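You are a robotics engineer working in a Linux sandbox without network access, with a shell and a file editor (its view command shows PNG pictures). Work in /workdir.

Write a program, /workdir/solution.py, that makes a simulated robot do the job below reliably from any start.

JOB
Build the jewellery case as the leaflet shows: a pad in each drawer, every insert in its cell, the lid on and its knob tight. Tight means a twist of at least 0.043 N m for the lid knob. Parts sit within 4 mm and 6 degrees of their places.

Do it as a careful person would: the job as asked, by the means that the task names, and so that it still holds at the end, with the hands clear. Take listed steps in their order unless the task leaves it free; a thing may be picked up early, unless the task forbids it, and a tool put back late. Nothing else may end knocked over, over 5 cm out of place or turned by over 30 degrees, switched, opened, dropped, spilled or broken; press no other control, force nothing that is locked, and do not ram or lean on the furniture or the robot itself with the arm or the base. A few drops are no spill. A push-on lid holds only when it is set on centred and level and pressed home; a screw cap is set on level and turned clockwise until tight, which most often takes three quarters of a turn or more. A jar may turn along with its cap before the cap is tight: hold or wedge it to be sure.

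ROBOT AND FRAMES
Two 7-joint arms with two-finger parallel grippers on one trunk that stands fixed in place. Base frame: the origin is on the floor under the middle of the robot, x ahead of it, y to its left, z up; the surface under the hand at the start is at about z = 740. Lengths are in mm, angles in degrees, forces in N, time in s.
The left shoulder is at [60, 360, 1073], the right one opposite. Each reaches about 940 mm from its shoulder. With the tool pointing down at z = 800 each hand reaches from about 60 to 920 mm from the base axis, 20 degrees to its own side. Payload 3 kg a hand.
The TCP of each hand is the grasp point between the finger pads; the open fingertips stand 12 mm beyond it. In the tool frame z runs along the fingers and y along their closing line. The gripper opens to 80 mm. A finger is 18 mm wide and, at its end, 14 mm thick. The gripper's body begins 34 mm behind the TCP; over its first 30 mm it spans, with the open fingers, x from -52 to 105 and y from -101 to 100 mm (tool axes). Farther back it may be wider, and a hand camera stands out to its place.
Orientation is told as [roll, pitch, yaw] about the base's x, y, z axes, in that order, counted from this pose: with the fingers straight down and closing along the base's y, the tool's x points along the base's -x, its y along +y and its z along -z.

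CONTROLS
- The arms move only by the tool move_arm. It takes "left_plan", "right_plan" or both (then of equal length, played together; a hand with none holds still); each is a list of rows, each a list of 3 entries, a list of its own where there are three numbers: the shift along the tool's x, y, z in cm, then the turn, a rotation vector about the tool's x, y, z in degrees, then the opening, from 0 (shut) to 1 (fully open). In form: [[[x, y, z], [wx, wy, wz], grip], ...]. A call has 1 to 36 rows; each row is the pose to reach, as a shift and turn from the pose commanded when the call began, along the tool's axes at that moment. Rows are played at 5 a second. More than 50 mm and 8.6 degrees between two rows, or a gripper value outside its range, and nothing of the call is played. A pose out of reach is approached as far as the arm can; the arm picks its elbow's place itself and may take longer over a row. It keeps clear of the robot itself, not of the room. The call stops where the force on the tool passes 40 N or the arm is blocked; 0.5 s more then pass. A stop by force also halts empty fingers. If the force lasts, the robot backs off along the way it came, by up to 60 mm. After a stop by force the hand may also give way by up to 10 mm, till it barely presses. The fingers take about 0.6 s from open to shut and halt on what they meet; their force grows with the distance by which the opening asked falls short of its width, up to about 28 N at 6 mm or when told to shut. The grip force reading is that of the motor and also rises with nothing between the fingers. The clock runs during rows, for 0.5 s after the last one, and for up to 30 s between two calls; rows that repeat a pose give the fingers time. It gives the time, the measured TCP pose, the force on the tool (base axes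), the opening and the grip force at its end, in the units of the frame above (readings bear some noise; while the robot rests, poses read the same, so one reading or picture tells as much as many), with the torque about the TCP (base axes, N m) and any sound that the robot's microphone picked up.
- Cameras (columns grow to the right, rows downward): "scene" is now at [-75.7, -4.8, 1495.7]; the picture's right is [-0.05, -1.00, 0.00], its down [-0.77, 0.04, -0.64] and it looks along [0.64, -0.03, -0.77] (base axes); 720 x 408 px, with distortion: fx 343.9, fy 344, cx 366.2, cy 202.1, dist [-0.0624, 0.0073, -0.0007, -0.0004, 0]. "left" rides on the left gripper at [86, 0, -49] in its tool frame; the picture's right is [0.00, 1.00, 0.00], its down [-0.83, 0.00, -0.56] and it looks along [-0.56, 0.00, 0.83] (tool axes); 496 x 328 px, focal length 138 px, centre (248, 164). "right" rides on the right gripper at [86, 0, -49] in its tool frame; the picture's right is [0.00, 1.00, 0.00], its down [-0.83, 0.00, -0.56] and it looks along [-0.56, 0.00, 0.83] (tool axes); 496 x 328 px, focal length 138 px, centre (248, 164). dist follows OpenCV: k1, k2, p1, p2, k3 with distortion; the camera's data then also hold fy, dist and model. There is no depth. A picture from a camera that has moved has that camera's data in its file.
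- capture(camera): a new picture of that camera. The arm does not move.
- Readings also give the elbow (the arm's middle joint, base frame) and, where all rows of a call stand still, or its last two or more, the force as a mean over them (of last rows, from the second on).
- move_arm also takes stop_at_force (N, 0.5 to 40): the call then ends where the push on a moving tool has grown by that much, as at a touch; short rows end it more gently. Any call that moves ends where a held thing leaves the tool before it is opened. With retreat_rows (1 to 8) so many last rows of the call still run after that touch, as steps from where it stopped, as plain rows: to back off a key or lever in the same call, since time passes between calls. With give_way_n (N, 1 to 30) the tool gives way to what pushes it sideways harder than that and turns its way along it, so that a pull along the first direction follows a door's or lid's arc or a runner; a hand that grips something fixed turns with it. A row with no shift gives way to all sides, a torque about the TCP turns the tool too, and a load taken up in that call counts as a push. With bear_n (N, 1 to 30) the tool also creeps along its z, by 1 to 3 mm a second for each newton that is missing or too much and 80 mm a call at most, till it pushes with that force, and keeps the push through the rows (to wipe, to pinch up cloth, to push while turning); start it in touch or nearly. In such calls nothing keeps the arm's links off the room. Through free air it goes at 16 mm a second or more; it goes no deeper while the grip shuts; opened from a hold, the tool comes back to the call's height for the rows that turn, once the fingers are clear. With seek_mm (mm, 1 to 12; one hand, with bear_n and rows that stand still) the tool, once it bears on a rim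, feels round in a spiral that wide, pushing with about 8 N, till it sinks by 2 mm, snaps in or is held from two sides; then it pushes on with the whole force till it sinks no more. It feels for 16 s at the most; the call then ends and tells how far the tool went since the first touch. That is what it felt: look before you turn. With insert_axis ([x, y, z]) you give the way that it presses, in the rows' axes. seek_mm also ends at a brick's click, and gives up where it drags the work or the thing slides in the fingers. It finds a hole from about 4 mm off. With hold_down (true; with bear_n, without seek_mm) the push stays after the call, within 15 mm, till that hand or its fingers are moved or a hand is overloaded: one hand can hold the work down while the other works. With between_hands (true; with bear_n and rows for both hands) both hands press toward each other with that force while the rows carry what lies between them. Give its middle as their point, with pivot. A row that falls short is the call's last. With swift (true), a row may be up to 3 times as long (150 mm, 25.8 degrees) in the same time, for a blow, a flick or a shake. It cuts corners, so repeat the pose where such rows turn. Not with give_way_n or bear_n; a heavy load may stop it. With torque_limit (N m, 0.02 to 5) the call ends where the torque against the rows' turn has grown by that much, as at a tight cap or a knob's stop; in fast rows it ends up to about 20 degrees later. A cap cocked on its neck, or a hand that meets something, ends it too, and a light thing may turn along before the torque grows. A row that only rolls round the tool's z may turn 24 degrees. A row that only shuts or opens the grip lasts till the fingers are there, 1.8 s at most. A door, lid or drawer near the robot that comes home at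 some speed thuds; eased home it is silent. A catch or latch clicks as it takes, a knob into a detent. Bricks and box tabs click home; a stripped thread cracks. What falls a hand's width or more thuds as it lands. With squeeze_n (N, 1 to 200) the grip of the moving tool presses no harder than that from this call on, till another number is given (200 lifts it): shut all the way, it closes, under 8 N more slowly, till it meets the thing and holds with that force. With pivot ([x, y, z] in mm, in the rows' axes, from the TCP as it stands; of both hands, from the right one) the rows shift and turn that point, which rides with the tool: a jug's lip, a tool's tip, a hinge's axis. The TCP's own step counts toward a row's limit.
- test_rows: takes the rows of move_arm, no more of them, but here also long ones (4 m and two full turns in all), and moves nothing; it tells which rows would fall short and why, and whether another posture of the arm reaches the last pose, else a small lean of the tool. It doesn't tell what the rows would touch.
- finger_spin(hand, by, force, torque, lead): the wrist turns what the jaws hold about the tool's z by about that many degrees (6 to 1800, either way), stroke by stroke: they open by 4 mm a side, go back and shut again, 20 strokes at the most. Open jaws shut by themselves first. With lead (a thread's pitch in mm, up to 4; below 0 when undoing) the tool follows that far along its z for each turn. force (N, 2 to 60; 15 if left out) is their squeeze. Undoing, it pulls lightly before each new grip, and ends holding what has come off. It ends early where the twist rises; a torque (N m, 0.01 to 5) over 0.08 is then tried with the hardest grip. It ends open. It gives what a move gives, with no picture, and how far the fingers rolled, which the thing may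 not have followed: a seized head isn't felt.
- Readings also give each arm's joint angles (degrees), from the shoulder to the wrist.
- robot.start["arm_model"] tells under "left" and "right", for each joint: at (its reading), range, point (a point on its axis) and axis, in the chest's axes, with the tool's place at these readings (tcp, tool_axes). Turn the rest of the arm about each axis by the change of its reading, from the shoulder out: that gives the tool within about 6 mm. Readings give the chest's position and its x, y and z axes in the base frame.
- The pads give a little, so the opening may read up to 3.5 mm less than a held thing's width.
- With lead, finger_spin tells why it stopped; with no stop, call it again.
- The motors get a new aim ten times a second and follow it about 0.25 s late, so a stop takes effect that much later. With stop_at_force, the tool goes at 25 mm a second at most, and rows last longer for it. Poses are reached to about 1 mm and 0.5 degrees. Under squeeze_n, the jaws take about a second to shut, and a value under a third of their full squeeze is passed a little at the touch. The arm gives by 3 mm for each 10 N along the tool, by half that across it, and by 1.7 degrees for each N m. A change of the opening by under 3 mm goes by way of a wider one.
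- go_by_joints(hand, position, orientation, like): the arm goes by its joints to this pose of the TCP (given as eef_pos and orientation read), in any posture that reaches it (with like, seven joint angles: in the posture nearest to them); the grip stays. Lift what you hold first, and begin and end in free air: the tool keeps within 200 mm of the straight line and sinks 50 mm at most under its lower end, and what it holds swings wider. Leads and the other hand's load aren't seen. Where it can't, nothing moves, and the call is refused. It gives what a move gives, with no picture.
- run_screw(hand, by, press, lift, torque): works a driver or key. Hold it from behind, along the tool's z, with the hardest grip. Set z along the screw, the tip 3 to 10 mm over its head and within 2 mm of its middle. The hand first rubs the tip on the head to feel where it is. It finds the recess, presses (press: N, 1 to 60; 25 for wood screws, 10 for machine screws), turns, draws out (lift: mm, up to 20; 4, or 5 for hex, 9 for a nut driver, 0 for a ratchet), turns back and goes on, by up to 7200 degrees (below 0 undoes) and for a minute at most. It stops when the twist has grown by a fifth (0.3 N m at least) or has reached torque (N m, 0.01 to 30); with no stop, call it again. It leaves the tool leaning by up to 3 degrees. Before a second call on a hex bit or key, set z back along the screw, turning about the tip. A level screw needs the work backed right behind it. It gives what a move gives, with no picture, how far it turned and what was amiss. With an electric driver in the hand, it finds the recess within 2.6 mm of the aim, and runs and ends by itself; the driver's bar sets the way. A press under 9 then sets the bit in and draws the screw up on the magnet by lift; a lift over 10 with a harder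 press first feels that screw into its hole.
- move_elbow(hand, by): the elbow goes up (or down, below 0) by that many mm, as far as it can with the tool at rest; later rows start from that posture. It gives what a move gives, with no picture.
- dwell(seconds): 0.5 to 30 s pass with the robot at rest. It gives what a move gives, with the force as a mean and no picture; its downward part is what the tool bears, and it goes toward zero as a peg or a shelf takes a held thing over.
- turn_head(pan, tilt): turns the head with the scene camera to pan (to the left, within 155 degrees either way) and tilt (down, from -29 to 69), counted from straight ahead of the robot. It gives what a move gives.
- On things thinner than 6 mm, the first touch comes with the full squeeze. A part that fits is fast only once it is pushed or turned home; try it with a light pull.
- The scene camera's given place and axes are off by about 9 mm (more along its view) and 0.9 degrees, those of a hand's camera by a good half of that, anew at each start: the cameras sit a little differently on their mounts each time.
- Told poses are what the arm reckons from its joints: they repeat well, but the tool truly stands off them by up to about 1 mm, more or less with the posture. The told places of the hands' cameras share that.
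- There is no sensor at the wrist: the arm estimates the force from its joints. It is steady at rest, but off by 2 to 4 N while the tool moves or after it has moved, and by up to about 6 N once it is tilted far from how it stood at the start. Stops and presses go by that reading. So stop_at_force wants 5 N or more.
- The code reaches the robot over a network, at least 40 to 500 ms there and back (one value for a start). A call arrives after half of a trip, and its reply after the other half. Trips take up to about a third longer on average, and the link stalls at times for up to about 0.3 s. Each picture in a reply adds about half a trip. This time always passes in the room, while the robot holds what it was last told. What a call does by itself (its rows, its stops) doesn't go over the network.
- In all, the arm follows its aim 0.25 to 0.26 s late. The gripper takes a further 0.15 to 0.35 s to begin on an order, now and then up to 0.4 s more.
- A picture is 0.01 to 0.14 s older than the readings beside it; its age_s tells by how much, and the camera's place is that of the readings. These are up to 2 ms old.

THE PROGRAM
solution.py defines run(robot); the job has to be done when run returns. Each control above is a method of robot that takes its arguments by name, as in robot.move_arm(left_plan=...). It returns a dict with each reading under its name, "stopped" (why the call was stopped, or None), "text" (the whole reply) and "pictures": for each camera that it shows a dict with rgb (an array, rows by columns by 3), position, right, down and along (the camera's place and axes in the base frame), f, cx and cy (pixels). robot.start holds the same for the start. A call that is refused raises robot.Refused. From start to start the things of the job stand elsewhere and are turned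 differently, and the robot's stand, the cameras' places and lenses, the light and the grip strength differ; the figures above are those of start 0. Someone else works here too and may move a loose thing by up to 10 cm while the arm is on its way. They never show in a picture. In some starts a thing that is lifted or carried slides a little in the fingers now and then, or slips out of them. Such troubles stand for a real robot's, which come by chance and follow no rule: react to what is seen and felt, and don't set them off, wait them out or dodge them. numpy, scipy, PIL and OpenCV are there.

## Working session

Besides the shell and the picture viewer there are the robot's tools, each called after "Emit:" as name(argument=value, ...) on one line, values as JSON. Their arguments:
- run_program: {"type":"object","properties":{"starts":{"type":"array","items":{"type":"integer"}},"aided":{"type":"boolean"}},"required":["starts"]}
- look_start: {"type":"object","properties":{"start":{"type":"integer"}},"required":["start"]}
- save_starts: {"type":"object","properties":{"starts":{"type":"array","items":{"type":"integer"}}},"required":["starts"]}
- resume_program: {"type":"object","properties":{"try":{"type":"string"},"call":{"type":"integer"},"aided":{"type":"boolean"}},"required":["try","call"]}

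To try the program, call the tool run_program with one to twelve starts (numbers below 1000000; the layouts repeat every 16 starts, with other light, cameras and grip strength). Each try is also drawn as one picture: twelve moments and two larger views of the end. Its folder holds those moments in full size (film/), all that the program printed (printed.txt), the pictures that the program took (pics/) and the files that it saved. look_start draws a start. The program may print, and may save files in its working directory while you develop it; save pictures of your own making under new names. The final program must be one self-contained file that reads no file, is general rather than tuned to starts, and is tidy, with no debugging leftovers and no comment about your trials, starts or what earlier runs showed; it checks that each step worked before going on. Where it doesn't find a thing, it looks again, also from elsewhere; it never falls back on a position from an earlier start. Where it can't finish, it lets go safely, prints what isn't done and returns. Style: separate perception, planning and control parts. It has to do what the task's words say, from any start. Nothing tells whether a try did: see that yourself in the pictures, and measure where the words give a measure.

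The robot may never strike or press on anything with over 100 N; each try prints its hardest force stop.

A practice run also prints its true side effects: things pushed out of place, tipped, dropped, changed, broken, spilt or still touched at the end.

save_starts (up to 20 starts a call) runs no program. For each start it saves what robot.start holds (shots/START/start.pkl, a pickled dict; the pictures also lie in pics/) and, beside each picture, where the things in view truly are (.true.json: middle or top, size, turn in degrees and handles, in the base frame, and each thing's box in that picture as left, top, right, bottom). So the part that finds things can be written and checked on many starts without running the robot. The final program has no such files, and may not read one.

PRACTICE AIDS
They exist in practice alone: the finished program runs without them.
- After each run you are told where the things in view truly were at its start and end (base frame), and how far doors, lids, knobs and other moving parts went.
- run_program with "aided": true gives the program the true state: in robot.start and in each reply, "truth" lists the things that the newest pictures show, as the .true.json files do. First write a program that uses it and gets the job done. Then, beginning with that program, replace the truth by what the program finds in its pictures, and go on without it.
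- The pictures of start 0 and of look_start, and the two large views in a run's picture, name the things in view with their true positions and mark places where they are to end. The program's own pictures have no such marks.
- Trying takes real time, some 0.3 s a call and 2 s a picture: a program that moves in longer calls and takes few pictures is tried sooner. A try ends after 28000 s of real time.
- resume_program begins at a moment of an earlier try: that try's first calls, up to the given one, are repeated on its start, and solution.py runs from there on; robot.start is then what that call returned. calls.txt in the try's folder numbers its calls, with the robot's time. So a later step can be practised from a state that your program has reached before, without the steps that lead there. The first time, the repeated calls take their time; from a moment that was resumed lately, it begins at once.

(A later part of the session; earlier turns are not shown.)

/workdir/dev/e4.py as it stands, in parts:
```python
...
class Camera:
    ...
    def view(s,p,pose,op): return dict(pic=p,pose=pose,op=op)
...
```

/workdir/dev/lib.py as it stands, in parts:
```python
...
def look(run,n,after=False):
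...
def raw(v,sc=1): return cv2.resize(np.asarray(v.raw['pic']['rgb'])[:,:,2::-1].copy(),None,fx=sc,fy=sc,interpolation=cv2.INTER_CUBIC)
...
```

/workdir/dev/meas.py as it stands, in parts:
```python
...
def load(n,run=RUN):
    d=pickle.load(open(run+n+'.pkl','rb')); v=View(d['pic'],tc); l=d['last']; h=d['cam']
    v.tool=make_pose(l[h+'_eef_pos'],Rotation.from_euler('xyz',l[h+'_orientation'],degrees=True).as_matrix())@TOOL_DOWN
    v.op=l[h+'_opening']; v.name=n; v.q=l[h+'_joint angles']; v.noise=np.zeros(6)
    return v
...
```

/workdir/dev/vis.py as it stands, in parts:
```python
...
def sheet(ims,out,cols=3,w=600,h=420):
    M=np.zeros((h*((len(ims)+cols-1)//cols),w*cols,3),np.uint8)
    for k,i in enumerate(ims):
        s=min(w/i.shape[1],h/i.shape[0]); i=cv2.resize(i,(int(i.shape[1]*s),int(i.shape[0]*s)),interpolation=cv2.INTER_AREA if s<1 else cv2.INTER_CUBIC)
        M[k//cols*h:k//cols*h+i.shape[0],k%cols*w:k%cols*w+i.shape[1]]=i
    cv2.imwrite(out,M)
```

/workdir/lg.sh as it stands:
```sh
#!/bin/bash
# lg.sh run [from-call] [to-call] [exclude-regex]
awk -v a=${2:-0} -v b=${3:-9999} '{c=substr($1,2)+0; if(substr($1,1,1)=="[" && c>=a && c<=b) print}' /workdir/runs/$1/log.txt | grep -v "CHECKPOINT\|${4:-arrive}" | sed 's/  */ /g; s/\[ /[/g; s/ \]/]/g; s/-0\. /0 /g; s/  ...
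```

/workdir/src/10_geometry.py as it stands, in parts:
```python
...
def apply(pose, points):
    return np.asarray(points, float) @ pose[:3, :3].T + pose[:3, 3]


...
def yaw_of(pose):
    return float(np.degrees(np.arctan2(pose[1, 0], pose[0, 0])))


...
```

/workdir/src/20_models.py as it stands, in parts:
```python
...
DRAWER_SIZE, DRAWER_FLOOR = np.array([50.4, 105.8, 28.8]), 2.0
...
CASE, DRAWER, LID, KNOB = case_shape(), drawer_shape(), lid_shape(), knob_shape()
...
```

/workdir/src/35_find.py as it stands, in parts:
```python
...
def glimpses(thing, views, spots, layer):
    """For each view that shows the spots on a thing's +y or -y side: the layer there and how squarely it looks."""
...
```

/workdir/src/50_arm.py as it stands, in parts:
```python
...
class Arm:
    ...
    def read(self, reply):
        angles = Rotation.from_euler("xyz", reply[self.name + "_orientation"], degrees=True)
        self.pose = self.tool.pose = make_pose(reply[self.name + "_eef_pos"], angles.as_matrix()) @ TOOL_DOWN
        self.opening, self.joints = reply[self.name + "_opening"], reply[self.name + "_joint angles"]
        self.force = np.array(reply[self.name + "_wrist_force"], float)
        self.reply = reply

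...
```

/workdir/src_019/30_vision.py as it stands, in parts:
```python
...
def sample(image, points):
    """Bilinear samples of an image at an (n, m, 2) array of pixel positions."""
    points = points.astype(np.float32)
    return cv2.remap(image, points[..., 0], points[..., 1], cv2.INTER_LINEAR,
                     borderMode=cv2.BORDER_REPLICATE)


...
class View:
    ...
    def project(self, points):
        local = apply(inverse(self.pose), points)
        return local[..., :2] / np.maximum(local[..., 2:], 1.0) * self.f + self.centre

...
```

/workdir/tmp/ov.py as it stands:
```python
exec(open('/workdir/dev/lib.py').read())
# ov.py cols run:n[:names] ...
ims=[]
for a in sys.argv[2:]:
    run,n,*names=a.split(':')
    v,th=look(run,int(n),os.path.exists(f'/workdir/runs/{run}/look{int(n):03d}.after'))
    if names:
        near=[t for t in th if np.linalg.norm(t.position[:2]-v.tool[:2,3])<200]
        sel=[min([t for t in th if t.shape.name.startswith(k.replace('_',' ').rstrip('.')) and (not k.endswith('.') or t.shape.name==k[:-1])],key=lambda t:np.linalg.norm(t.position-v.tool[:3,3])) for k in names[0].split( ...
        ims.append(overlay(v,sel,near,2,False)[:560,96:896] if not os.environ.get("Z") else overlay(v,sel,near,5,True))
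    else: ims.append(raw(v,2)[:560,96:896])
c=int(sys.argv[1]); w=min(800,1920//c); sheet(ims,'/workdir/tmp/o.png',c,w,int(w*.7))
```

View /workdir/tmp/o.png

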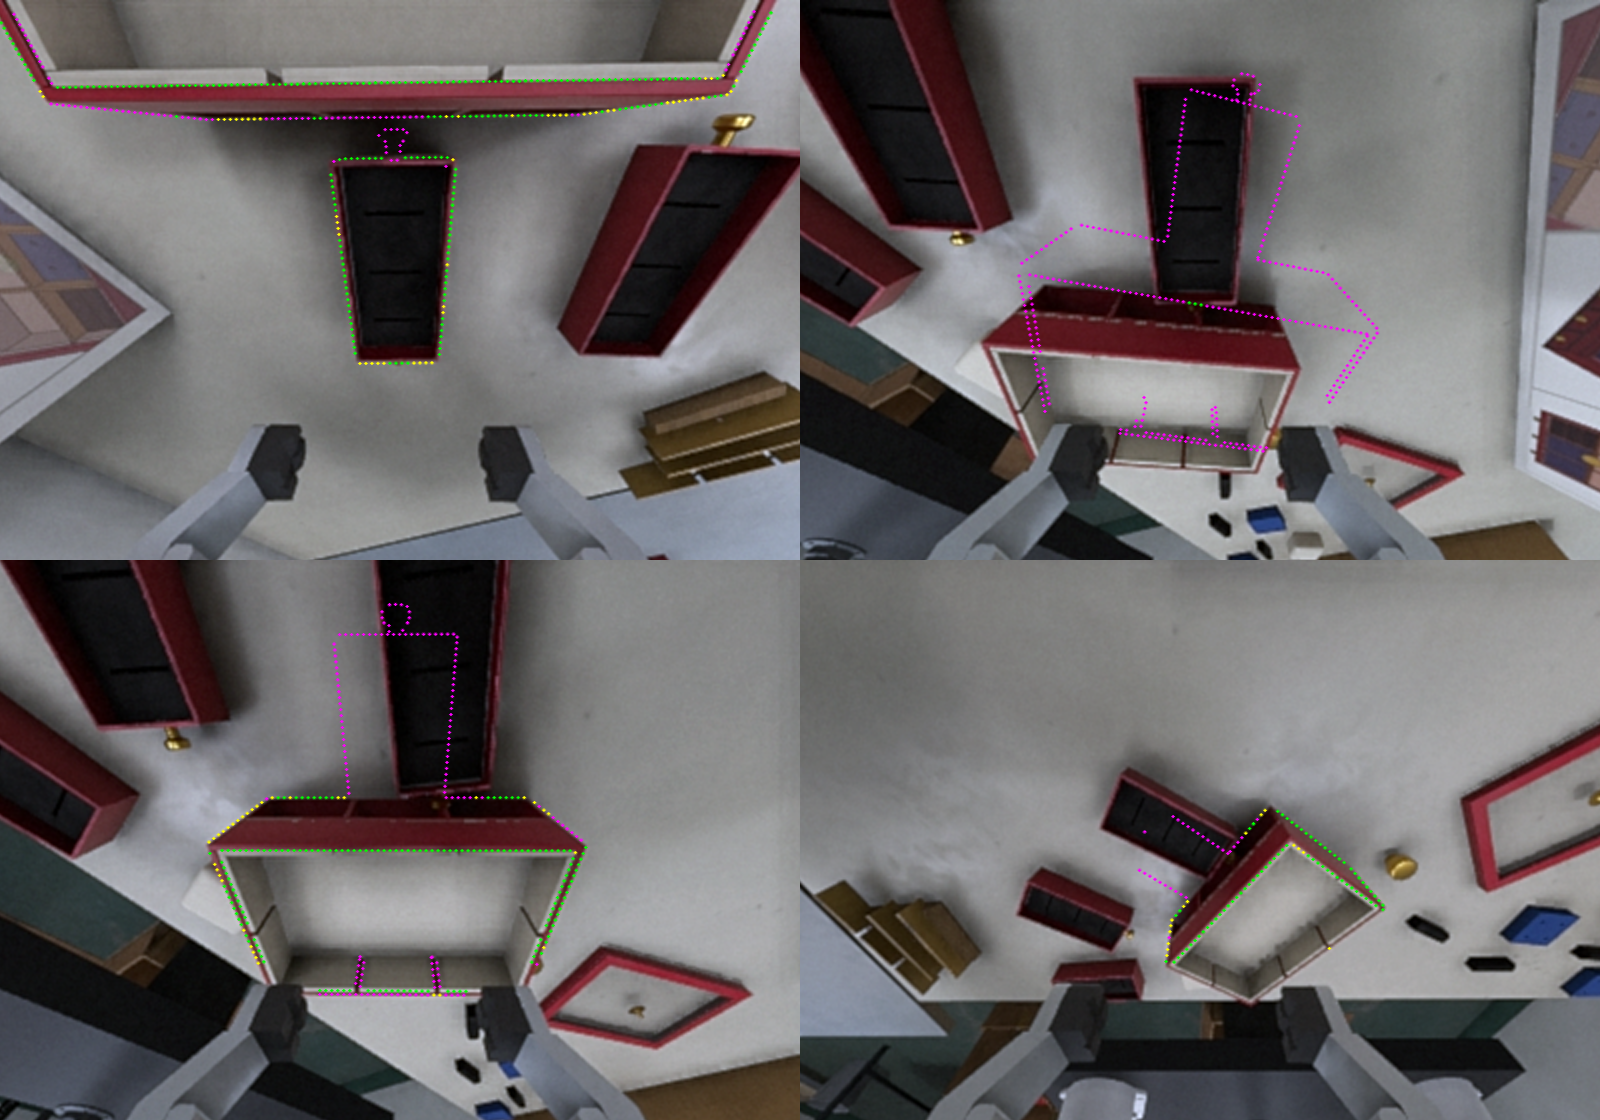

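```bash
cd /workdir && cat src/35_find.py
```

```text
class Grid:
    """Square cells over a patch of the table; rows run along x, columns along y."""

    def __init__(self, low, high, cell=2.5):
        self.low, self.high, self.cell = np.asarray(low, float), np.asarray(high, float), cell
        self.x, self.y = np.meshgrid(np.arange(low[0], high[0], cell), np.arange(low[1], high[1], cell), indexing="ij")

    def cells(self, points):
        index = np.rint((np.asarray(points)[..., :2] - self.low) / self.cell).astype(int)
        return index[..., 0].clip(0, self.x.shape[0] - 1), index[..., 1].clip(0, self.x.shape[1] - 1)

    def paint(self, image, points, value=1):
        """Fills the convex hull of the points."""
        hull = cv2.convexHull(np.rint((points[:, 1::-1] - self.low[::-1]) / self.cell * 16).astype(np.int32))
        return cv2.fillConvexPoly(image, hull, value, shift=4)

    def overhead(self, views, height, layer, hidden_by=()):
        """The mean of a layer of the views on the level at that height, and how well each cell is seen."""
        points = np.dstack([self.x, self.y, np.full_like(self.x, TABLE_Z + height)])
        total, weight = 0.0, 1e-6
        for view in views:
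            pixels, rays = view.project(points), points - view.pose[:3, 3]
            steepness = (rays[..., 2] ** 2 / (rays ** 2).sum(axis=2)) ** 2
            seen = steepness * view.holds(pixels, 2) * sample(view.unhidden(hidden_by), pixels)
            total, weight = total + seen * sample(layer(view), pixels), weight + seen
        return (total / weight).astype(np.float32), weight


WHOLE_TABLE = Grid((250, -850), (1050, 750))


def stencil(shape, yaw, cell):
    """A kernel that gives the mean over a shape's coloured top less the mean over a band beside it."""
    half = (np.ceil(shape.radius / cell) + 7) * cell
    grid = Grid((-half, -half), (half + cell / 2, half + cell / 2), cell)
    top = np.zeros(grid.x.shape, np.uint8)
    for solid in shape.solids:
        if solid.colour == shape.colour:
            grid.paint(top, apply(turn(z=yaw), solid.vertices))
    distance = ndimage.distance_transform_edt(top == 0) * cell
    band = (distance > 3) & (distance <= 12)
    if shape is CASE:
        inside = ndimage.binary_fill_holes(top)
        top, band = (distance <= 6) & ((top > 0) | ~inside), band & inside
    return (top / top.sum() - band / band.sum()).astype(np.float32)


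def candidates(shape, views, grid, allowed, count, hidden_by):
    """The poses on the table at which the views' colours look most like the shape, with their scores."""
    height = max(solid.vertices[:, 2].max() for solid in shape.solids if solid.colour == shape.colour)
    picture, weight = grid.overhead(views, height - 5 * (shape is not CASE), lambda view: view.layer(shape.colour), hidden_by)
    period = 360 if shape is FULL_RACK else 360 // max(len(shape.symmetry), 2)
    yaws = np.arange(0, period, min(12, 500 / shape.radius))
    scores = np.array([cv2.filter2D(picture, -1, stencil(shape, yaw, grid.cell)) for yaw in yaws])
    best = scores.max(axis=0) * (weight > 0.03) * allowed
    peaks = np.argwhere((best == ndimage.maximum_filter(best, 9)) & (best > 0.08))
    peaks = sorted(map(tuple, peaks), key=lambda cell: -best[cell])[:count]
    return [(best[cell], standing(grid.x[cell], grid.y[cell], TABLE_Z, yaws[scores[:, cell[0], cell[1]].argmax()]))
            for cell in peaks]


def best_views(thing, views, count):
    """The views that show a thing whole and from nearest."""
    middle = thing.centre
    around = middle + 0.7 * thing.shape.radius * np.array([(0, 0, 0), (1, 0, 0), (-1, 0, 0), (0, 1, 0), (0, -1, 0)])

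    def worth(view):
        pixels = view.project(around)
        shown = (view.holds(pixels, 2) * sample(view.unhidden(), pixels[None])[0]).mean()
        return (shown - 0.5) / np.linalg.norm(view.pose[:3, 3] - middle)

    return sorted([view for view in views if worth(view) > 0], key=worth, reverse=True)[:count]


def footprint(thing):
    """The smallest rectangle round a thing, seen from above."""
    return cv2.minAreaRect(apply(thing.pose, thing.shape.vertices)[:, :2].astype(np.float32))


def overlap(a, b):
    """The share of the smaller thing's footprint that the other one covers."""
    first, second = footprint(a), footprint(b)
    _, common = cv2.rotatedRectangleIntersection(first, second)
    if common is None:
        return 0.0
    return cv2.contourArea(cv2.convexHull(common)) / min(np.prod(first[1]), np.prod(second[1]))


def glimpses(thing, views, spots, layer):
    """For each view that shows the spots on a thing's +y or -y side: the layer there and how squarely it looks."""
    found = []
    for view in views:
        pixels = view.project(apply(thing.pose, spots))
        if view.holds(pixels, 2).all() and sample(view.unhidden(), pixels[None]).min() > 0.9:
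            middle = np.mean(spots, axis=0)
            eye = apply(inverse(thing.pose), view.pose[:3, 3]) - middle
            found.append((layer(view, pixels[None]), np.sign(middle[1]) * eye[1] / np.linalg.norm(eye)))
    return np.array(found).reshape(-1, 2).T


def face_drawer(drawer, views):
    """Turns a drawer's model round if the views show the brass knob at its other end."""
    brass = []
    for side in (-1, 1):
        head = [(x, side * (DRAWER_SIZE[1] / 2 + 8), 16) for x in (-2, 0, 2)]
        values, facing = glimpses(drawer, views, head, lambda view, at: sample(view.colours["wood"], at).mean())
        brass.append(np.average(np.r_[values, 0.15], weights=np.r_[soft(facing, -0.3, 0.1), 0.1]))
    if brass[1] > brass[0] + 0.03:
        drawer.pose = drawer.pose @ turn(z=180)


def face_case(case, views):
    """Turns the case's model so that its front is where the views show the shade of the bays. True if that is plain."""
    def shade(view, at):
        bays, wall = np.median(sample(view.image[..., 0], at).reshape(2, -1), axis=1)
        return np.log((wall + 0.02) / (bays + 0.02))

    shades = []
    for side in (-1, 1):
        spots = [(bay * BAY_PITCH + x, side * CASE_SIZE[1] / 2, z) for z in (26, 47) for bay in (-1, 0, 1) for x in (-14, 0, 14)]
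        values, facing = glimpses(case, views, spots, shade)
        shades.append(np.average(np.r_[values, 0.33], weights=np.r_[soft(facing, 0.2, 0.5), 0.05]))
    if shades[1] > shades[0]:
        case.pose = case.pose @ turn(z=180)
    return abs(shades[0] - shades[1]) > 0.18


def drawer_overhang(view, drawn):
    """How far a drawer stands out of its bay, by the end of its brass knob; infinite if the view shows none there.

    drawn(out) gives the drawer's pose for an overhang."""
    outs, end = np.arange(-12, 100, 0.5), [(x, -DRAWER_SIZE[1] / 2 - 10.7, 12) for x in range(-6, 7, 2)]
    brass = sample(view.colours["wood"], np.array([view.project(apply(drawn(out), end)) for out in outs]))
    brass = ndimage.uniform_filter(brass, (5, 3), mode="nearest").max(axis=1)
    peak = brass.argmax()
    return outs[peak + np.argmax(brass[peak:] < brass[peak] / 2)] if brass[peak] > 0.5 else np.inf


def centre_pillow(pillow, view):
    """Centres a pillow's model between its shaded shoulders. Returns how much longer it looks along x than y."""
    across, along = np.arange(19, 27.6, 0.25), np.arange(-13, 13.1)
    strip, shoulders = np.dstack(np.broadcast_arrays(across[:, None], along[None], 21.0)), []
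    for quarter in (0, 90, 180, 270):
        light = np.log(sample(view.image.mean(axis=2), view.project(apply(pillow.pose @ turn(z=quarter), strip))) + 0.05)
        slope = ndimage.gaussian_filter1d(light, 2.5, axis=0, order=1, mode="nearest")
        shoulders.append(across[np.median(slope, axis=1).argmin()])
    right, back, left, front = shoulders
    pillow.pose = pillow.pose @ shift((right - left) / 2, (back - front) / 2)
    return right + left - back - front


ON_TABLE = np.array([30, 30, 0, 0, 0, 30.0])


def fit_standing(thing, views, others, reaches=(4, 2.5, 1.5)):
    """Fits a thing on the table; one that is nearly square is tried in quarter turns too. Returns the support.

    A wide thing that is seen from close by may seem a little nearer or farther than it is."""
    start, trials = thing.pose, []
    freedom = np.array([30, 30, 0.3 * (thing.shape in (CASE, LID) and len(views) == 1), 0, 0, 30 * (thing.shape is not KNOB)])
    for quarter in {FULL_RACK: (0, 90, 180, 270), PILLOW: (0, 90), STUD_PAD: (0, 90)}.get(thing.shape, (0,)):
        thing.pose = start @ turn(z=quarter)
        share = fit_pose(thing, views, freedom, others, reaches)
        closeness = sum(Edges(view, thing, others).search(2).robust_weights(1.5).sum() for view in views)
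        trials.append((closeness, share, thing.pose))
    _, share, pose = max(trials, key=lambda trial: trial[0])
    thing.pose = raised(pose, start[2, 3] - pose[2, 3])
    return share


def find(wanted, views, grid, allowed=True, known=(), least=0.1):
    """Finds things of the wanted shapes (one for each entry) that stand on the table beside the known ones."""
    found, known = [], list(known)
    for shape in sorted(set(wanted), key=lambda shape: -shape.size.prod()):
        tall = [thing for thing in known + found if thing.shape is CASE]
        in_the_way = [thing for thing in known + found if thing.host is None]
        rated = []
        for score, pose in candidates(shape, views, grid, allowed, 2 * wanted.count(shape) + 5, tall + known):
            thing = Thing(shape, pose)
            chosen = best_views(thing, views, 4)
            if chosen and all(overlap(thing, other) < 0.3 for other in in_the_way):
                rated.append((score * fit_standing(thing, chosen, tall), thing))
        for quality, thing in sorted(rated, key=lambda pair: -pair[0]):
            missing = wanted.count(shape) - sum(other.shape is shape for other in found)
            if missing and quality > least and all(overlap(thing, other) < 0.2 for other in in_the_way + found):
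                if shape is DRAWER:
                    face_drawer(thing, views)
                found.append(thing)
    return found


def calibrate(things, views, reaches):
    """Adjusts the cameras' mounts and the things' places together till all the views agree."""
    cameras = list(dict.fromkeys(view.camera for view in views))
    first_camera = 3 * len(things)
    spread = np.r_[np.tile([30.0, 30, 30], len(things)), np.tile([6, 6, 10, 0.6, 0.6, 0.6], len(cameras))]
    tall = [thing for thing in things if thing.shape.height > 25]
    for reach in reaches:
        sets = [(index, Edges(view, thing, tall).search(reach))
                for index, thing in enumerate(things) for view in best_views(thing, views, 7)]
        for scale in (reach, reach / 2, reach / 3):
            offsets = [to_vector(inverse(camera.told_mount) @ camera.mount) for camera in cameras]
            normal, pull = np.diag(1 / spread ** 2), -np.concatenate([np.zeros(first_camera)] + offsets) / spread ** 2
            for index, edges in sets:
                with_thing, with_camera = edges.jacobians()
                rate, weights = np.c_[with_thing[:, [0, 1, 5]], with_camera], edges.robust_weights(scale)
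                columns = np.r_[3 * index + np.arange(3), first_camera + 6 * cameras.index(edges.view.camera) + np.arange(6)]
                normal[np.ix_(columns, columns)] += (rate.T * weights) @ rate
                pull[columns] += (rate.T * weights) @ edges.residuals()
            step = np.linalg.solve(normal, pull)
            for thing, (x, y, yaw) in zip(things, step[:first_camera].reshape(-1, 3)):
                thing.pose = thing.pose @ standing(x, y, 0, yaw)
            for camera, change in zip(cameras, step[first_camera:].reshape(-1, 6)):
                camera.mount = camera.mount @ from_vector(change)


def largest_patch(mask):
    labels, count = ndimage.label(mask)
    return labels == 1 + np.argmax(np.bincount(labels.ravel())[1:]) if count else mask


class Ground:
    """The table without the parts: where it is bare, and how high the carton and the leaflet stand on it."""

    CARTON_HEIGHT, LEAFLET_SLOPE = 76.0, 1.8

    def __init__(self, views, things):
        grid = WHOLE_TABLE

        def tinted(view):
            red, _, blue = np.moveaxis(cv2.GaussianBlur(view.image, (0, 0), 1.2) + 0.02, 2, 0)
            return np.maximum(soft(np.abs(np.log(blue / red)), 0.03, 0.09), soft(-view.brightness, -0.45, -0.3))

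        tint, weight = grid.overhead(views, 0, tinted, things)
        wood, _ = grid.overhead(views, 0, lambda view: view.colours["wood"], things)
        foreign = ndimage.grey_closing((tint > 0.5) & (weight > 0.01), 5)
        covered = np.zeros(grid.x.shape, np.uint8)
        for thing in things:
            grid.paint(covered, apply(thing.pose, thing.shape.vertices))
        seen = (weight > 0.01) | ndimage.binary_dilation(covered, iterations=16)
        carton = largest_patch(ndimage.binary_opening(wood > 0.5, iterations=8))
        carton = ndimage.binary_dilation(carton, iterations=2)
        places = np.array([thing.position for thing in things])
        behind = (grid.x > np.median(places[:, 0])) & (grid.y > places[:, 1].min()) & (grid.y < places[:, 1].max())
        card = largest_patch(ndimage.binary_opening(foreign & behind & ~carton, iterations=3))
        if card.any():
            card = grid.paint(np.zeros_like(covered), np.c_[grid.x[card], grid.y[card]]) > 0
            card = ndimage.maximum_filter(card, (7, 21))
        ramp = np.minimum(np.cumsum(card, axis=0) * grid.cell * self.LEAFLET_SLOPE, 310) * card
        self.heights = (TABLE_Z + np.maximum(ramp, carton * self.CARTON_HEIGHT)).astype(np.float32)
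        off_table = ndimage.grey_opening(foreign, 13) | card | carton
        self.bare = ndimage.binary_fill_holes(largest_patch(seen & ~off_table)) & ~card & ~carton
        self.room = ndimage.distance_transform_edt(np.pad(self.bare, 1))[1:-1, 1:-1] * grid.cell

    def room_at(self, points):
        """How far points are from the end of the bare table."""
        return self.room[WHOLE_TABLE.cells(points)]
```

```bash
cd /workdir && cat src/30_vision.py; python tmp/ov.py 2 021_start33:23:drawer. 021_start33:24:case,drawer. 
```

```text
# ====================================================================================== perception


def soft(value, low, high):
    return np.clip((value - low) / (high - low), 0, 1)


def sample(image, points):
    """Bilinear samples of an image at an (n, m, 2) array of pixel positions."""
    points = points.astype(np.float32)
    return cv2.remap(image, points[..., 0], points[..., 1], cv2.INTER_LINEAR,
                     borderMode=cv2.BORDER_REPLICATE)


def told_pose(picture):
    axes = np.array([picture["right"], picture["down"], picture["along"]], float).T
    return make_pose(picture["position"], Rotation.from_matrix(axes).as_matrix())


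class Camera:
    """A hand's camera: how it is said to sit on the tool, and how it is found to."""

    def __init__(self, picture, tool):
        self.told_mount = inverse(tool) @ told_pose(picture)
        self.mount = self.told_mount


class View:
    """A picture with its camera, balanced so that the table is neutral and of brightness one."""

    def __init__(self, picture, camera, tool, opening, bench):
        rgb = np.asarray(picture["rgb"], np.float32)[..., :3]
        self.camera, self.f = camera, float(picture["f"])
        self.centre = np.array([picture["cx"], picture["cy"]], float) - 0.5
        self.tool = make_pose(tool[:3, 3], (told_pose(picture) @ inverse(camera.told_mount))[:3, :3])
        self.hand, self.beside_hand = [Thing(hand_shape(opening), self.tool)], None
        self.carried = {thing: Thing(thing.shape, thing.pose) for thing in bench.things if thing.carried}
        self.height, self.width = rgb.shape[:2]
        self.image = (rgb / self._table_colour(rgb, bench)).astype(np.float32)
        smooth = cv2.GaussianBlur(self.image, (0, 0), 0.6)
        self.gradients = [cv2.Scharr(smooth, cv2.CV_32F, *d, scale=1 / 32) for d in ((1, 0), (0, 1))]
        red, green, blue = np.moveaxis(smooth, 2, 0)
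        self.brightness = smooth.mean(axis=2)
        redness = (red - green) / (red + green + 0.08)
        warmth = (green - blue) / (green + blue + 0.08)
        red_line = cv2.morphologyEx(redness - warmth.clip(0), cv2.MORPH_TOPHAT, np.ones((5, 5), np.uint8))
        self.colours = {
            "red": np.maximum(soft(redness, 0.10, 0.24) * soft(-warmth, -0.08, -0.02),
                              soft(red_line, 0.025, 0.065) * soft(redness - warmth.clip(0), 0.01, 0.04) * soft(self.brightness, 0.35, 0.5)),
            "wood": soft((red - blue) / (red + blue + 0.08), 0.10, 0.20) * soft(warmth, 0.02, 0.07),
            "blue": soft((blue - red) / (blue + red + 0.08), 0.18, 0.32),
            "dark": soft(-smooth.max(axis=2), -0.45, -0.28) * soft(-np.abs(redness), -0.25, -0.13)
            * soft((red - blue) / (blue + red + 0.08), -0.3, -0.15),
        }

    @property
    def pose(self):
        return self.tool @ self.camera.mount

    def _table_colour(self, rgb, bench):
        """The usual colour of the pixels that look at the bare table."""
        rows, columns = np.mgrid[0:self.height:3, 0:self.width:3].reshape(2, -1)
        points = self.on_plane(np.c_[columns, rows], TABLE_Z)
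        if bench.ground is None:
            on_table = (points[:, 0] > 420) & (points[:, 0] < 800) & (np.abs(points[:, 1]) < 380)
        else:
            on_table = bench.ground.room_at(points) > 15
        for covers in (bench.things, ()):
            bare = on_table & (self.unhidden(covers)[rows, columns] > 0.9)
            if bare.sum() > 300:
                break
        pixels = rgb[rows, columns][bare if bare.sum() > 300 else slice(None)] + 1.0
        brightness = pixels.sum(axis=1)
        return np.median(pixels[brightness > 0.7 * np.median(brightness)], axis=0)

    def project(self, points):
        local = apply(inverse(self.pose), points)
        return local[..., :2] / np.maximum(local[..., 2:], 1.0) * self.f + self.centre

    def depth(self, points):
        return apply(inverse(self.pose), points)[..., 2]

    def rays(self, pixels):
        flat = (np.asarray(pixels, float) - self.centre) / self.f
        return np.concatenate([flat, np.ones_like(flat[..., :1])], axis=-1) @ self.pose[:3, :3].T

    def on_plane(self, pixels, z):
        rays = self.rays(pixels)
        return self.pose[:3, 3] + rays * (z - self.pose[2, 3]) / np.minimum(rays[..., 2:], -1e-3)

    def holds(self, pixels, margin=0.0):
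        return ((pixels >= margin) & (pixels <= np.array([self.width, self.height]) - 1 - margin)).all(axis=-1)

    def layer(self, colour):
        """How much each pixel has that colour. A pillow has the table's hue and only stands out as lighter."""
        if colour != "pillow":
            return self.colours[colour]
        plain = 1 - np.max(list(self.colours.values()), axis=0)
        around = cv2.GaussianBlur(self.brightness * plain, (0, 0), 16) / (cv2.GaussianBlur(plain, (0, 0), 16) + 1e-3)
        neutral = soft(-np.abs(self.image[..., 2] - self.image[..., 0]) / (self.brightness + 0.05), -0.2, -0.1)
        lighter = soft(self.brightness / (around + 0.01), 0.85, 1.3)
        return (plain * neutral * (lighter - 0.33) + 0.33).astype(np.float32)

    def unhidden(self, things=()):
        """One where neither the hand, nor what it holds, nor any of the things covers the picture."""
        if self.beside_hand is None:
            rows, columns = np.mgrid[0:self.height:4, 0:self.width:4] + 1.5
            free = np.isinf(self.first_hits(np.c_[columns.ravel(), rows.ravel()], self.hand)[0])
            self.beside_hand = cv2.resize(free.reshape(rows.shape).astype(np.float32), (self.width, self.height))
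        mask = self.beside_hand.copy()
        for thing in [thing for thing in things if not thing.carried] + list(self.carried.values()):
            corners = apply(thing.pose, thing.shape.vertices)
            if self.depth(corners).min() > 5:
                outline = cv2.convexHull(np.rint(self.project(corners)).astype(np.int32))
                cv2.polylines(cv2.fillConvexPoly(mask, outline, 0), [outline], True, 0, 3)
        return mask

    def first_hits(self, pixels, things):
        """Depth and colour of the nearest modelled solid at each pixel."""
        rays = self.rays(pixels)
        nearest, colour = np.full(len(pixels), np.inf), np.full(len(pixels), "table", dtype="U6")
        for thing in things:
            to_thing = inverse(thing.pose)
            origin, local_rays = apply(to_thing, self.pose[:3, 3]), rays @ to_thing[:3, :3].T
            for solid in thing.shape.solids:
                corners = apply(thing.pose, solid.vertices)
                depth, outline = self.depth(corners), self.project(corners)
                if depth.max() < 5:
                    continue
                near = np.arange(len(pixels))
                if depth.min() > 5:
                    near = near[((pixels >= outline.min(axis=0)) & (pixels <= outline.max(axis=0))).all(axis=1)]
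                if len(near):
                    found = solid.depths(origin, local_rays[near])
                    closer = found < nearest[near]
                    nearest[near[closer]], colour[near[closer]] = found[closer], solid.colour
        return nearest, colour


class Edges:
    """Points on the visible outlines of a thing's model, and where the picture shows them."""

    def __init__(self, view, thing, others=(), spacing=3.0):
        self.view, self.thing = view, thing
        found = [self._outline(index, solid, spacing) for index, solid in enumerate(thing.shape.solids)]
        found = [part for part in found if part is not None] or [np.zeros((0, 9))]
        table = np.concatenate(found)
        pixels = view.project(apply(thing.pose, table[:, :3]))
        inside = view.holds(pixels, 4)
        table, pixels = table[inside], pixels[inside]
        scene = [thing] + view.hand + [other for other in others if other is not thing and not other.carried]
        scene += [then for other, then in view.carried.items() if other is not thing]
        steps = np.array([-0.05, 0.05, -1.8, 1.8])[:, None, None]
        depths, colours = view.first_hits((pixels + steps * table[:, 3:5]).reshape(-1, 2), scene)
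        depths, colours = depths.reshape(4, -1), colours.reshape(4, -1)
        own_depth = view.depth(apply(thing.pose, table[:, :3]))
        own_colour = np.array([solid.colour for solid in thing.shape.solids])[table[:, 5].astype(int)]
        keep = ((depths[0] > own_depth - 1.0) & (colours[0] == own_colour) & (colours[1] != own_colour)
                & (depths[1] > own_depth - 1.0) & (colours != "hand").all(axis=0)
                & (colours[2] == colours[0]) & (colours[3] == colours[1])
                & ~((colours[1] == "dark") & (thing.shape is DRAWER)))
        self.points, self.normals, self.source = table[keep, :3], table[keep, 3:5], table[keep, 5:]
        self.inner, self.outer = colours[0][keep], colours[1][keep]
        self.seen, self.weights = pixels[keep], np.zeros(keep.sum())

    def _outline(self, index, solid, spacing):
        """Rows of: point in the thing's frame, outward normal in the picture, solid, two vertices, share."""
        view = self.view
        corners = apply(self.thing.pose, solid.vertices)
        depth = view.depth(corners)
        if depth.min() < 5 or solid.colour == "hand":
            return None
        flat = view.project(corners)
        first = cv2.convexHull(flat.astype(np.float32), returnPoints=False).ravel()
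        second = np.roll(first, -1)
        along = flat[second] - flat[first]
        length = np.linalg.norm(along, axis=1) + 1e-9
        ends = np.cumsum(length)
        marks = np.arange(spacing / 2, min(ends[-1], 4000), spacing)
        side = np.searchsorted(ends, marks)
        along = along / length[:, None]
        to_end = ends[side] - marks
        sharp = (along * np.roll(along, -1, axis=0)).sum(axis=1) < 0.8
        clear = ~((sharp[side] & (to_end < 1.2)) | (np.roll(sharp, 1)[side] & (length[side] - to_end < 1.2)))
        side, share = side[clear], 1 - to_end[clear] / length[side[clear]]
        a, b = first[side], second[side]
        share = share * depth[a] / (share * depth[a] + (1 - share) * depth[b])
        points = solid.vertices[a] + share[:, None] * (solid.vertices[b] - solid.vertices[a])
        return np.c_[points, along[side, 1], -along[side, 0], np.full(len(a), index), a, b, share]

    def search(self, reach):
        """Looks across each outline point for the nearest edge that has the right colours."""
        view, normals = self.view, self.normals
        if not len(normals):
            return self
        pixels = view.project(apply(self.thing.pose, self.points))
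        offsets = np.arange(-np.ceil(reach) - 2, np.ceil(reach) + 2.1, 0.5)
        line = pixels[:, None] + offsets[None, :, None] * normals[:, None]
        sideways = np.c_[-normals[:, 1], normals[:, 0]][:, None]
        slope = sum(sample(view.gradients[k], line + t * sideways) * normals[:, k, None, None]
                    for k in (0, 1) for t in (-0.8, 0.8)) / 2
        strength = np.linalg.norm(slope, axis=2)
        red_side = ((self.outer == "red") * 1.0 - (self.inner == "red")) * (self.inner != "wood") * (self.outer != "wood")
        reddening = (slope[..., 0] - slope[..., 1:].mean(axis=2)) * red_side[:, None]
        strength = np.where(red_side[:, None] != 0, 3 * reddening.clip(0), strength)
        agreement = np.zeros_like(strength)
        for name, colour in view.colours.items():
            profile = sample(colour, line)
            drop = np.roll(profile, 3, axis=1) - np.roll(profile, -4, axis=1)
            rise = np.roll(profile, -3, axis=1) - np.roll(profile, 4, axis=1)
            agreement = np.maximum(agreement, np.where((self.inner == name)[:, None], drop, 0))
            agreement = np.maximum(agreement, np.where((self.outer == name)[:, None], rise, 0))
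        plain = ~np.isin(self.inner, list(view.colours)) & ~np.isin(self.outer, list(view.colours))
        agreement[plain] = np.where(self.inner[plain, None] == "pillow", 0.6 + 0.4 * (slope[plain].sum(axis=2) < 0), 0.3)
        peak = (strength >= np.roll(strength, 1, axis=1)) & (strength > np.roll(strength, -1, axis=1))
        usable = peak & (np.abs(offsets) <= reach) & view.holds(line, 1.5)
        quality = usable * soft(agreement, 0.15, 0.6) * soft(strength, 0.015, 0.12)
        best = (quality * np.exp(-0.5 * (offsets / reach) ** 2)).argmax(axis=1).clip(2, len(offsets) - 3)
        rows = np.arange(len(best))
        near = np.stack([strength[rows, best + k] for k in range(-2, 3)], axis=1)
        curve = near @ np.array([2, -1, -2, -1, 2]) / 7
        fine = np.clip(-(near @ np.arange(-2, 3) / 10) / np.minimum(curve, -1e-6), -1, 1) * 0.5
        self.seen = pixels + (offsets[best] + fine)[:, None] * normals
        self.weights = quality[rows, best]
        return self

    def residuals(self):
        """Distances in pixels from the model's outline to the edges found."""
        return ((self.seen - self.view.project(apply(self.thing.pose, self.points))) * self.normals).sum(axis=1)

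    def jacobians(self, about=np.eye(4)):
        """How the outline moves with a frame on the thing and with the camera, each in its own axes."""
        to_camera = inverse(self.view.pose) @ self.thing.pose
        local = apply(to_camera, self.points)
        rate = np.c_[self.normals, -(self.normals * local[:, :2]).sum(axis=1) / local[:, 2]]
        rate *= self.view.f / local[:, 2:]
        own = rate @ (to_camera @ about)[:3, :3]
        return (np.c_[own, np.radians(np.cross(apply(inverse(about), self.points), own))],
                -np.c_[rate, np.radians(np.cross(local, rate))])

    def robust_weights(self, scale):
        return self.weights / (1 + (self.residuals() / scale) ** 2) ** 2


def support(sets, tolerance=1.3):
    """The share of an outline that has edges close by: along the thing or across it, whichever is less."""
    close = np.concatenate([(np.abs(edges.residuals()) < tolerance) & (edges.weights > 0.1) for edges in sets])
    across = np.concatenate([np.abs(edges.jacobians()[0][:, :2]).argmax(axis=1) for edges in sets])
    if len(close) < 8:
        return 0.0
    return min((close[across == k].sum() + 6 * close.mean()) / ((across == k).sum() + 6) for k in (0, 1))


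def fit_pose(thing, views, freedom, others=(), reaches=(6, 4, 2.5, 1.5), about=np.eye(4)):
    """Moves a thing's pose till its outline lies on the edges in the views, and returns the support.

    freedom gives the spread allowed in each of the six coordinates of a frame on the thing."""
    start, prior = thing.pose @ about, 1 / np.maximum(freedom, 1e-3) ** 2
    for reach in reaches:
        sets = [Edges(view, thing, others).search(reach) for view in views]
        for scale in (reach, reach / 2, reach / 3):
            normal, pull = np.diag(prior), -prior * to_vector(inverse(start) @ thing.pose @ about)
            for edges in sets:
                rate, weights = edges.jacobians(about)[0], edges.robust_weights(scale)
                normal = normal + (rate.T * weights) @ rate
                pull = pull + (rate.T * weights) @ edges.residuals()
            thing.pose = thing.pose @ about @ from_vector(np.linalg.solve(normal, pull)) @ inverse(about)
    return support(sets)
```

View /workdir/tmp/o.png

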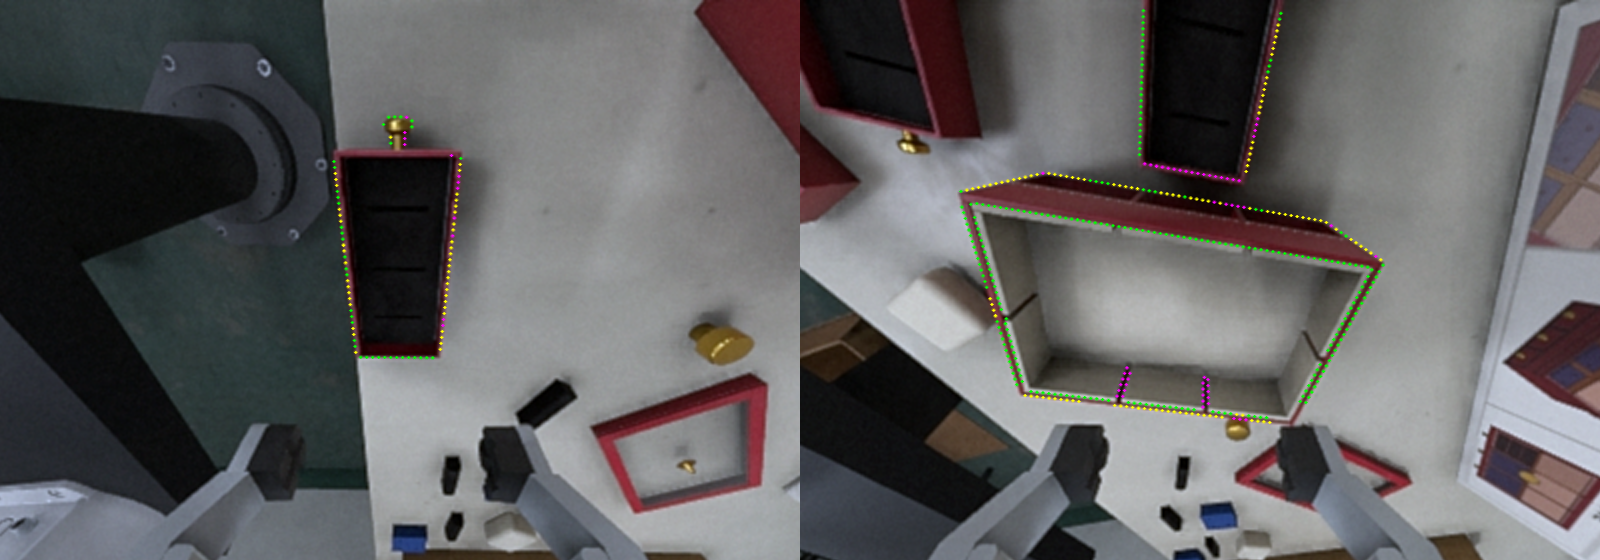

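```bash
cd /workdir && cat > tmp/fd.py <<'E'
exec(open('/workdir/dev/lib.py').read())
for n in (23,24,25):
    v,th=look('021_start33',n,True)
    d=min([t for t in th if t.shape is DRAWER],key=lambda t:np.linalg.norm(t.position-v.tool[:3,3]))
    for side in (-1,1):
        head=[(x, side * (DRAWER_SIZE[1] / 2 + 8), 16) for x in (-2, 0, 2)]
        px=v.project(apply(d.pose,head))
        print(n,side,yaw_of(d.pose),glimpses(d,[v],head,lambda view, at: sample(view.colours["wood"], at).mean()).ravel(), sample(v.image,px[None])[0].mean(axis=0))
E
python tmp/fd.py
```

```text
23 -1 -179.3416491962989 [ 1.   -0.03] [1.13 1.   0.54]
23 1 -179.3416491962989 [ 0.   -0.64] [0.32 0.07 0.09]
24 -1 150.0 [] [0.08 0.09 0.09]
24 1 150.0 [ 0.46 -0.13] [0.11 0.08 0.07]
25 -1 -29.959589278211933 [ 0.56 -0.  ] [0.11 0.08 0.07]
25 1 -29.959589278211933 [ 0.   -0.65] [0.6  0.3  0.33]
```

```bash
cd /workdir && for x in "41 383" "32 345" "35 298" "43 404" "38 600" "36 105"; do set -- $x; python - <<E
import glob,pickle
fs=sorted(glob.glob('runs/021_start$1/look*.pkl'))
print($1,[ (int(f[-7:-4]),pickle.load(open(f,'rb'))['call']) for f in fs if $2-20<=pickle.load(open(f,'rb'))['call']<=$2])
E
done
```

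```text
41 [(74, 369), (75, 371), (76, 373), (77, 375), (78, 377), (79, 379), (80, 381), (81, 383)]
32 [(72, 331), (73, 333), (74, 335), (75, 337), (76, 339), (77, 341), (78, 343), (79, 345)]
35 [(55, 284), (56, 286), (57, 288), (58, 290), (59, 292), (60, 294), (61, 296), (62, 298)]
43 [(81, 390), (82, 392), (83, 394), (84, 396), (85, 398), (86, 400), (87, 402), (88, 404)]
38 [(133, 586), (134, 588), (135, 590), (136, 592), (137, 594), (138, 596), (139, 598), (140, 600)]
36 [(34, 85), (35, 87), (36, 89), (37, 91), (38, 93), (39, 95), (40, 97), (41, 99), (42, 101), (43, 103), (44, 105)]
```

```bash
cd /workdir && cat > tmp/rw.py <<'E'
exec(open('/workdir/dev/lib.py').read())
ims=[]
for a in sys.argv[2:]:
    run,n=a.split(':'); v,th=look(run,int(n)); im=raw(v,2)[:560,96:896].copy(); cv2.putText(im,a,(5,25),0,0.8,(0,255,255),2); ims.append(im)
c=int(sys.argv[1]); w=min(800,1920//c); sheet(ims,'/workdir/tmp/o.png',c,w,int(w*.7))
E
python tmp/rw.py 3 021_start41:79 021_start32:77 021_start35:60 021_start43:86 021_start38:138 021_start36:42
```

```text
(no output)
```

View /workdir/tmp/o.png

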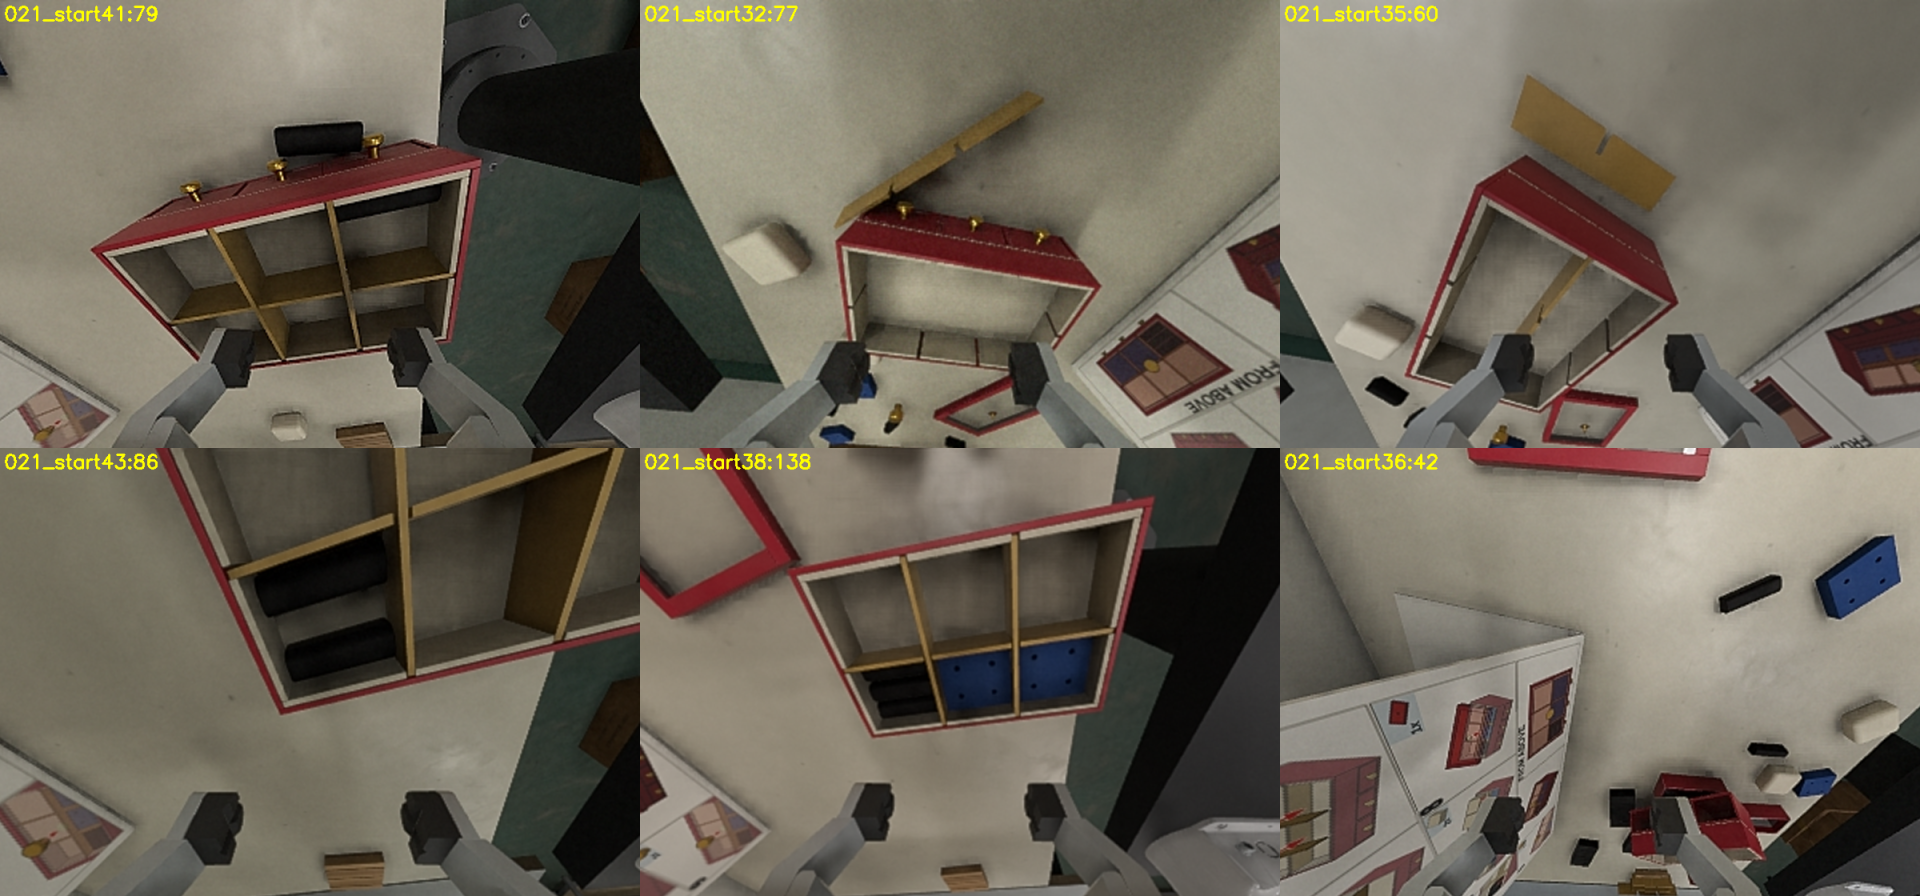

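```bash
cd /workdir && W=170 ./lg.sh 021_start38 556 612 "arrive\|JOINTS"; echo;  W=170 ./lg.sh 021_start43 538 680 "arrive\|JOINTS"; python tmp/rw.py 3 021_start38:125 021_start38:126 021_start38:127 021_start38:128 021_start38:129 021_start38:83
```

```text
557 grip watch pillow 36.40 48.60 4.00
557 FORCED watch pillow 12 19 [408.95 -147.22 820.54]
558 DROPPED watch pillow [400.21 -113.95 822.2] 0.00
558 SETBACK the watch pillow slipped out of the fingers
567 fallen 10.10 0.44 ([402.13 -112.51 820.56],15.39)
575 fallen 16.13 0.52 ([401.86 -110.7 815.62],13.82)
575 FOUND watch pillow [401.86 -110.7 815.62] 13.82 true ((432.00,-211.00,764.00),140)
575 options 408 (1.00,1.00,1.00)
575 turn over watch pillow right [0. 0 -0.6] lean 8.90 10.62 tilt 13.82 0.00 0.00 [415. 110.]
579 feel [-3.79 -0.21 -24.24] [-3.7 0.6 -24.5] [-1.4 0.1 -1.4] False
581 grip watch pillow 0.00 48.60 22.70
582 pick failed -0.24
592 fallen 11.09 0.41 ([404.25 -110.86 813.41],10.84)
600 fallen 15.22 0.49 ([405.65 -110.22 804.06],16.82)
600 FOUND watch pillow [405.65 -110.22 804.06] 16.82 true ((432.00,-211.00,764.00),140)
604 feel [0 0 -41.16] [0.4 0.7 -40.8] [-0.5 -1.1 -0.6] False
604 excess watch pillow -2.64
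605 fill a watch pillow None
605 aside watch pillow (1.79,right,[370. -235.])
607 standing watch pillow 0.74 [0.53 -1.63 0 0 0 87.96] v141
607 lengthwise 2.00
608 STOPPED stopped in row 7 (right hand): the force on the tool passed its limit at 40 N (the readings are from after the stop); the commanded pose is now the measured o
608 travel failed (16.04,0.32) (24.50,7.90,0.80,163.90,1.00,8.20,-82.20) (right joints allow a turn about the tool's z of: [250.0, -180.0],stops so far: 2, the hardest at
610 feel [0.03 -1.12 -28.85] [0.4 -0.3 1.] [-2.4 0.9 5.2] True
610 pick failed
611 fill a watch pillow None
611 aside watch pillow (1.79,right,[370. -235.])

538 grip watch pillow 35.20 48.60 4.50
539 FORCED watch pillow 20 34 [387.43 -147.53 820.66]
540 DROPPED watch pillow [387.51 -142.86 818.] 0.00
540 SETBACK the watch pillow slipped out of the fingers
549 fallen 2.69 0.23 ([390.31 -161.21 814.78],80.62)
557 fallen 1.92 0.07 ([413.48 -302.54 806.8],75.98)
565 fallen 13.92 0.69 ([386.34 -140.5 835.24],6.97)
573 fallen 36.88 0.61 ([392.4 -152.86 810.99],81.04)
573 FOUND watch pillow [392.4 -152.86 810.99] 81.04 true ((393.00,-160.00,821.00),4)
573 options 704 (1.50,1.60,1.80)
573 turn over watch pillow right [0. 0 2.] lean 38.00 43.04 tilt 81.04 0.00 0.00 [460. -325.]
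577 feel [-0.21 0.02 -29.72] [0.2 0.5 -29.2] [0.2 0.6 -2.5] False
579 grip watch pillow 35.40 48.60 4.50
582 feel [0 0 -12.3] [0.8 0.8 -9.1] [-0.7 -0.6 2.5] False
593 fallen 8.76 0.36 ([461.05 -322.57 752.9],0.00)
601 fallen -24.29 0.04 ([438.41 -295.71 761.44],48.95)
609 fallen 0.37 0.29 ([461.23 -324.35 755.76],2.39)
617 fallen 3.57 0.69 ([464.6 -321.35 752.87],1.58)
625 fallen -18.06 0.18 ([449.76 -324.47 783.96],90.56)
633 fallen -0.58 0.16 ([364.18 -246.74 757.71],102.21)
641 fallen 8.44 0.52 ([465.24 -325.86 784.23],149.90)
649 fallen 13.08 0.29 ([463.53 -324.64 777.18],10.06)
657 fallen 8.09 0.40 ([463.5 -323.89 781.07],28.80)
665 fallen 5.58 0.34 ([463.93 -324.82 779.97],25.00)
665 FOUND watch pillow [463.93 -324.82 779.97] 25.00 true ((453.00,-324.00,763.00),90)
665 options 1252 (0.50,0.50,0.50)
665 turn over watch pillow right [0. 0 -8.94] lean 24.99 0.75 tilt 25.00 0.00 0.00 [460. -325.]
670 feel [-0.1 -12.95 -27.78] [0.2 -13. -28.4] [-1.4 -3. 2.8] False
672 grip watch pillow 39.60 46.30 3.90
675 feel [0 0 -12.3] [-0.1 0.9 -2.5] [0.1 -0.5 -0.5] True
677 TRUE watch pillow tool-axes [11.65 -0.74 1.34] yaw 0.01 tilt 91
677 SETBACK something is in the watch pillow's way
679 feel [0 0 -12.3] [0. 0.3 -1.] [-0.8 -1.1 1.9] True
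```

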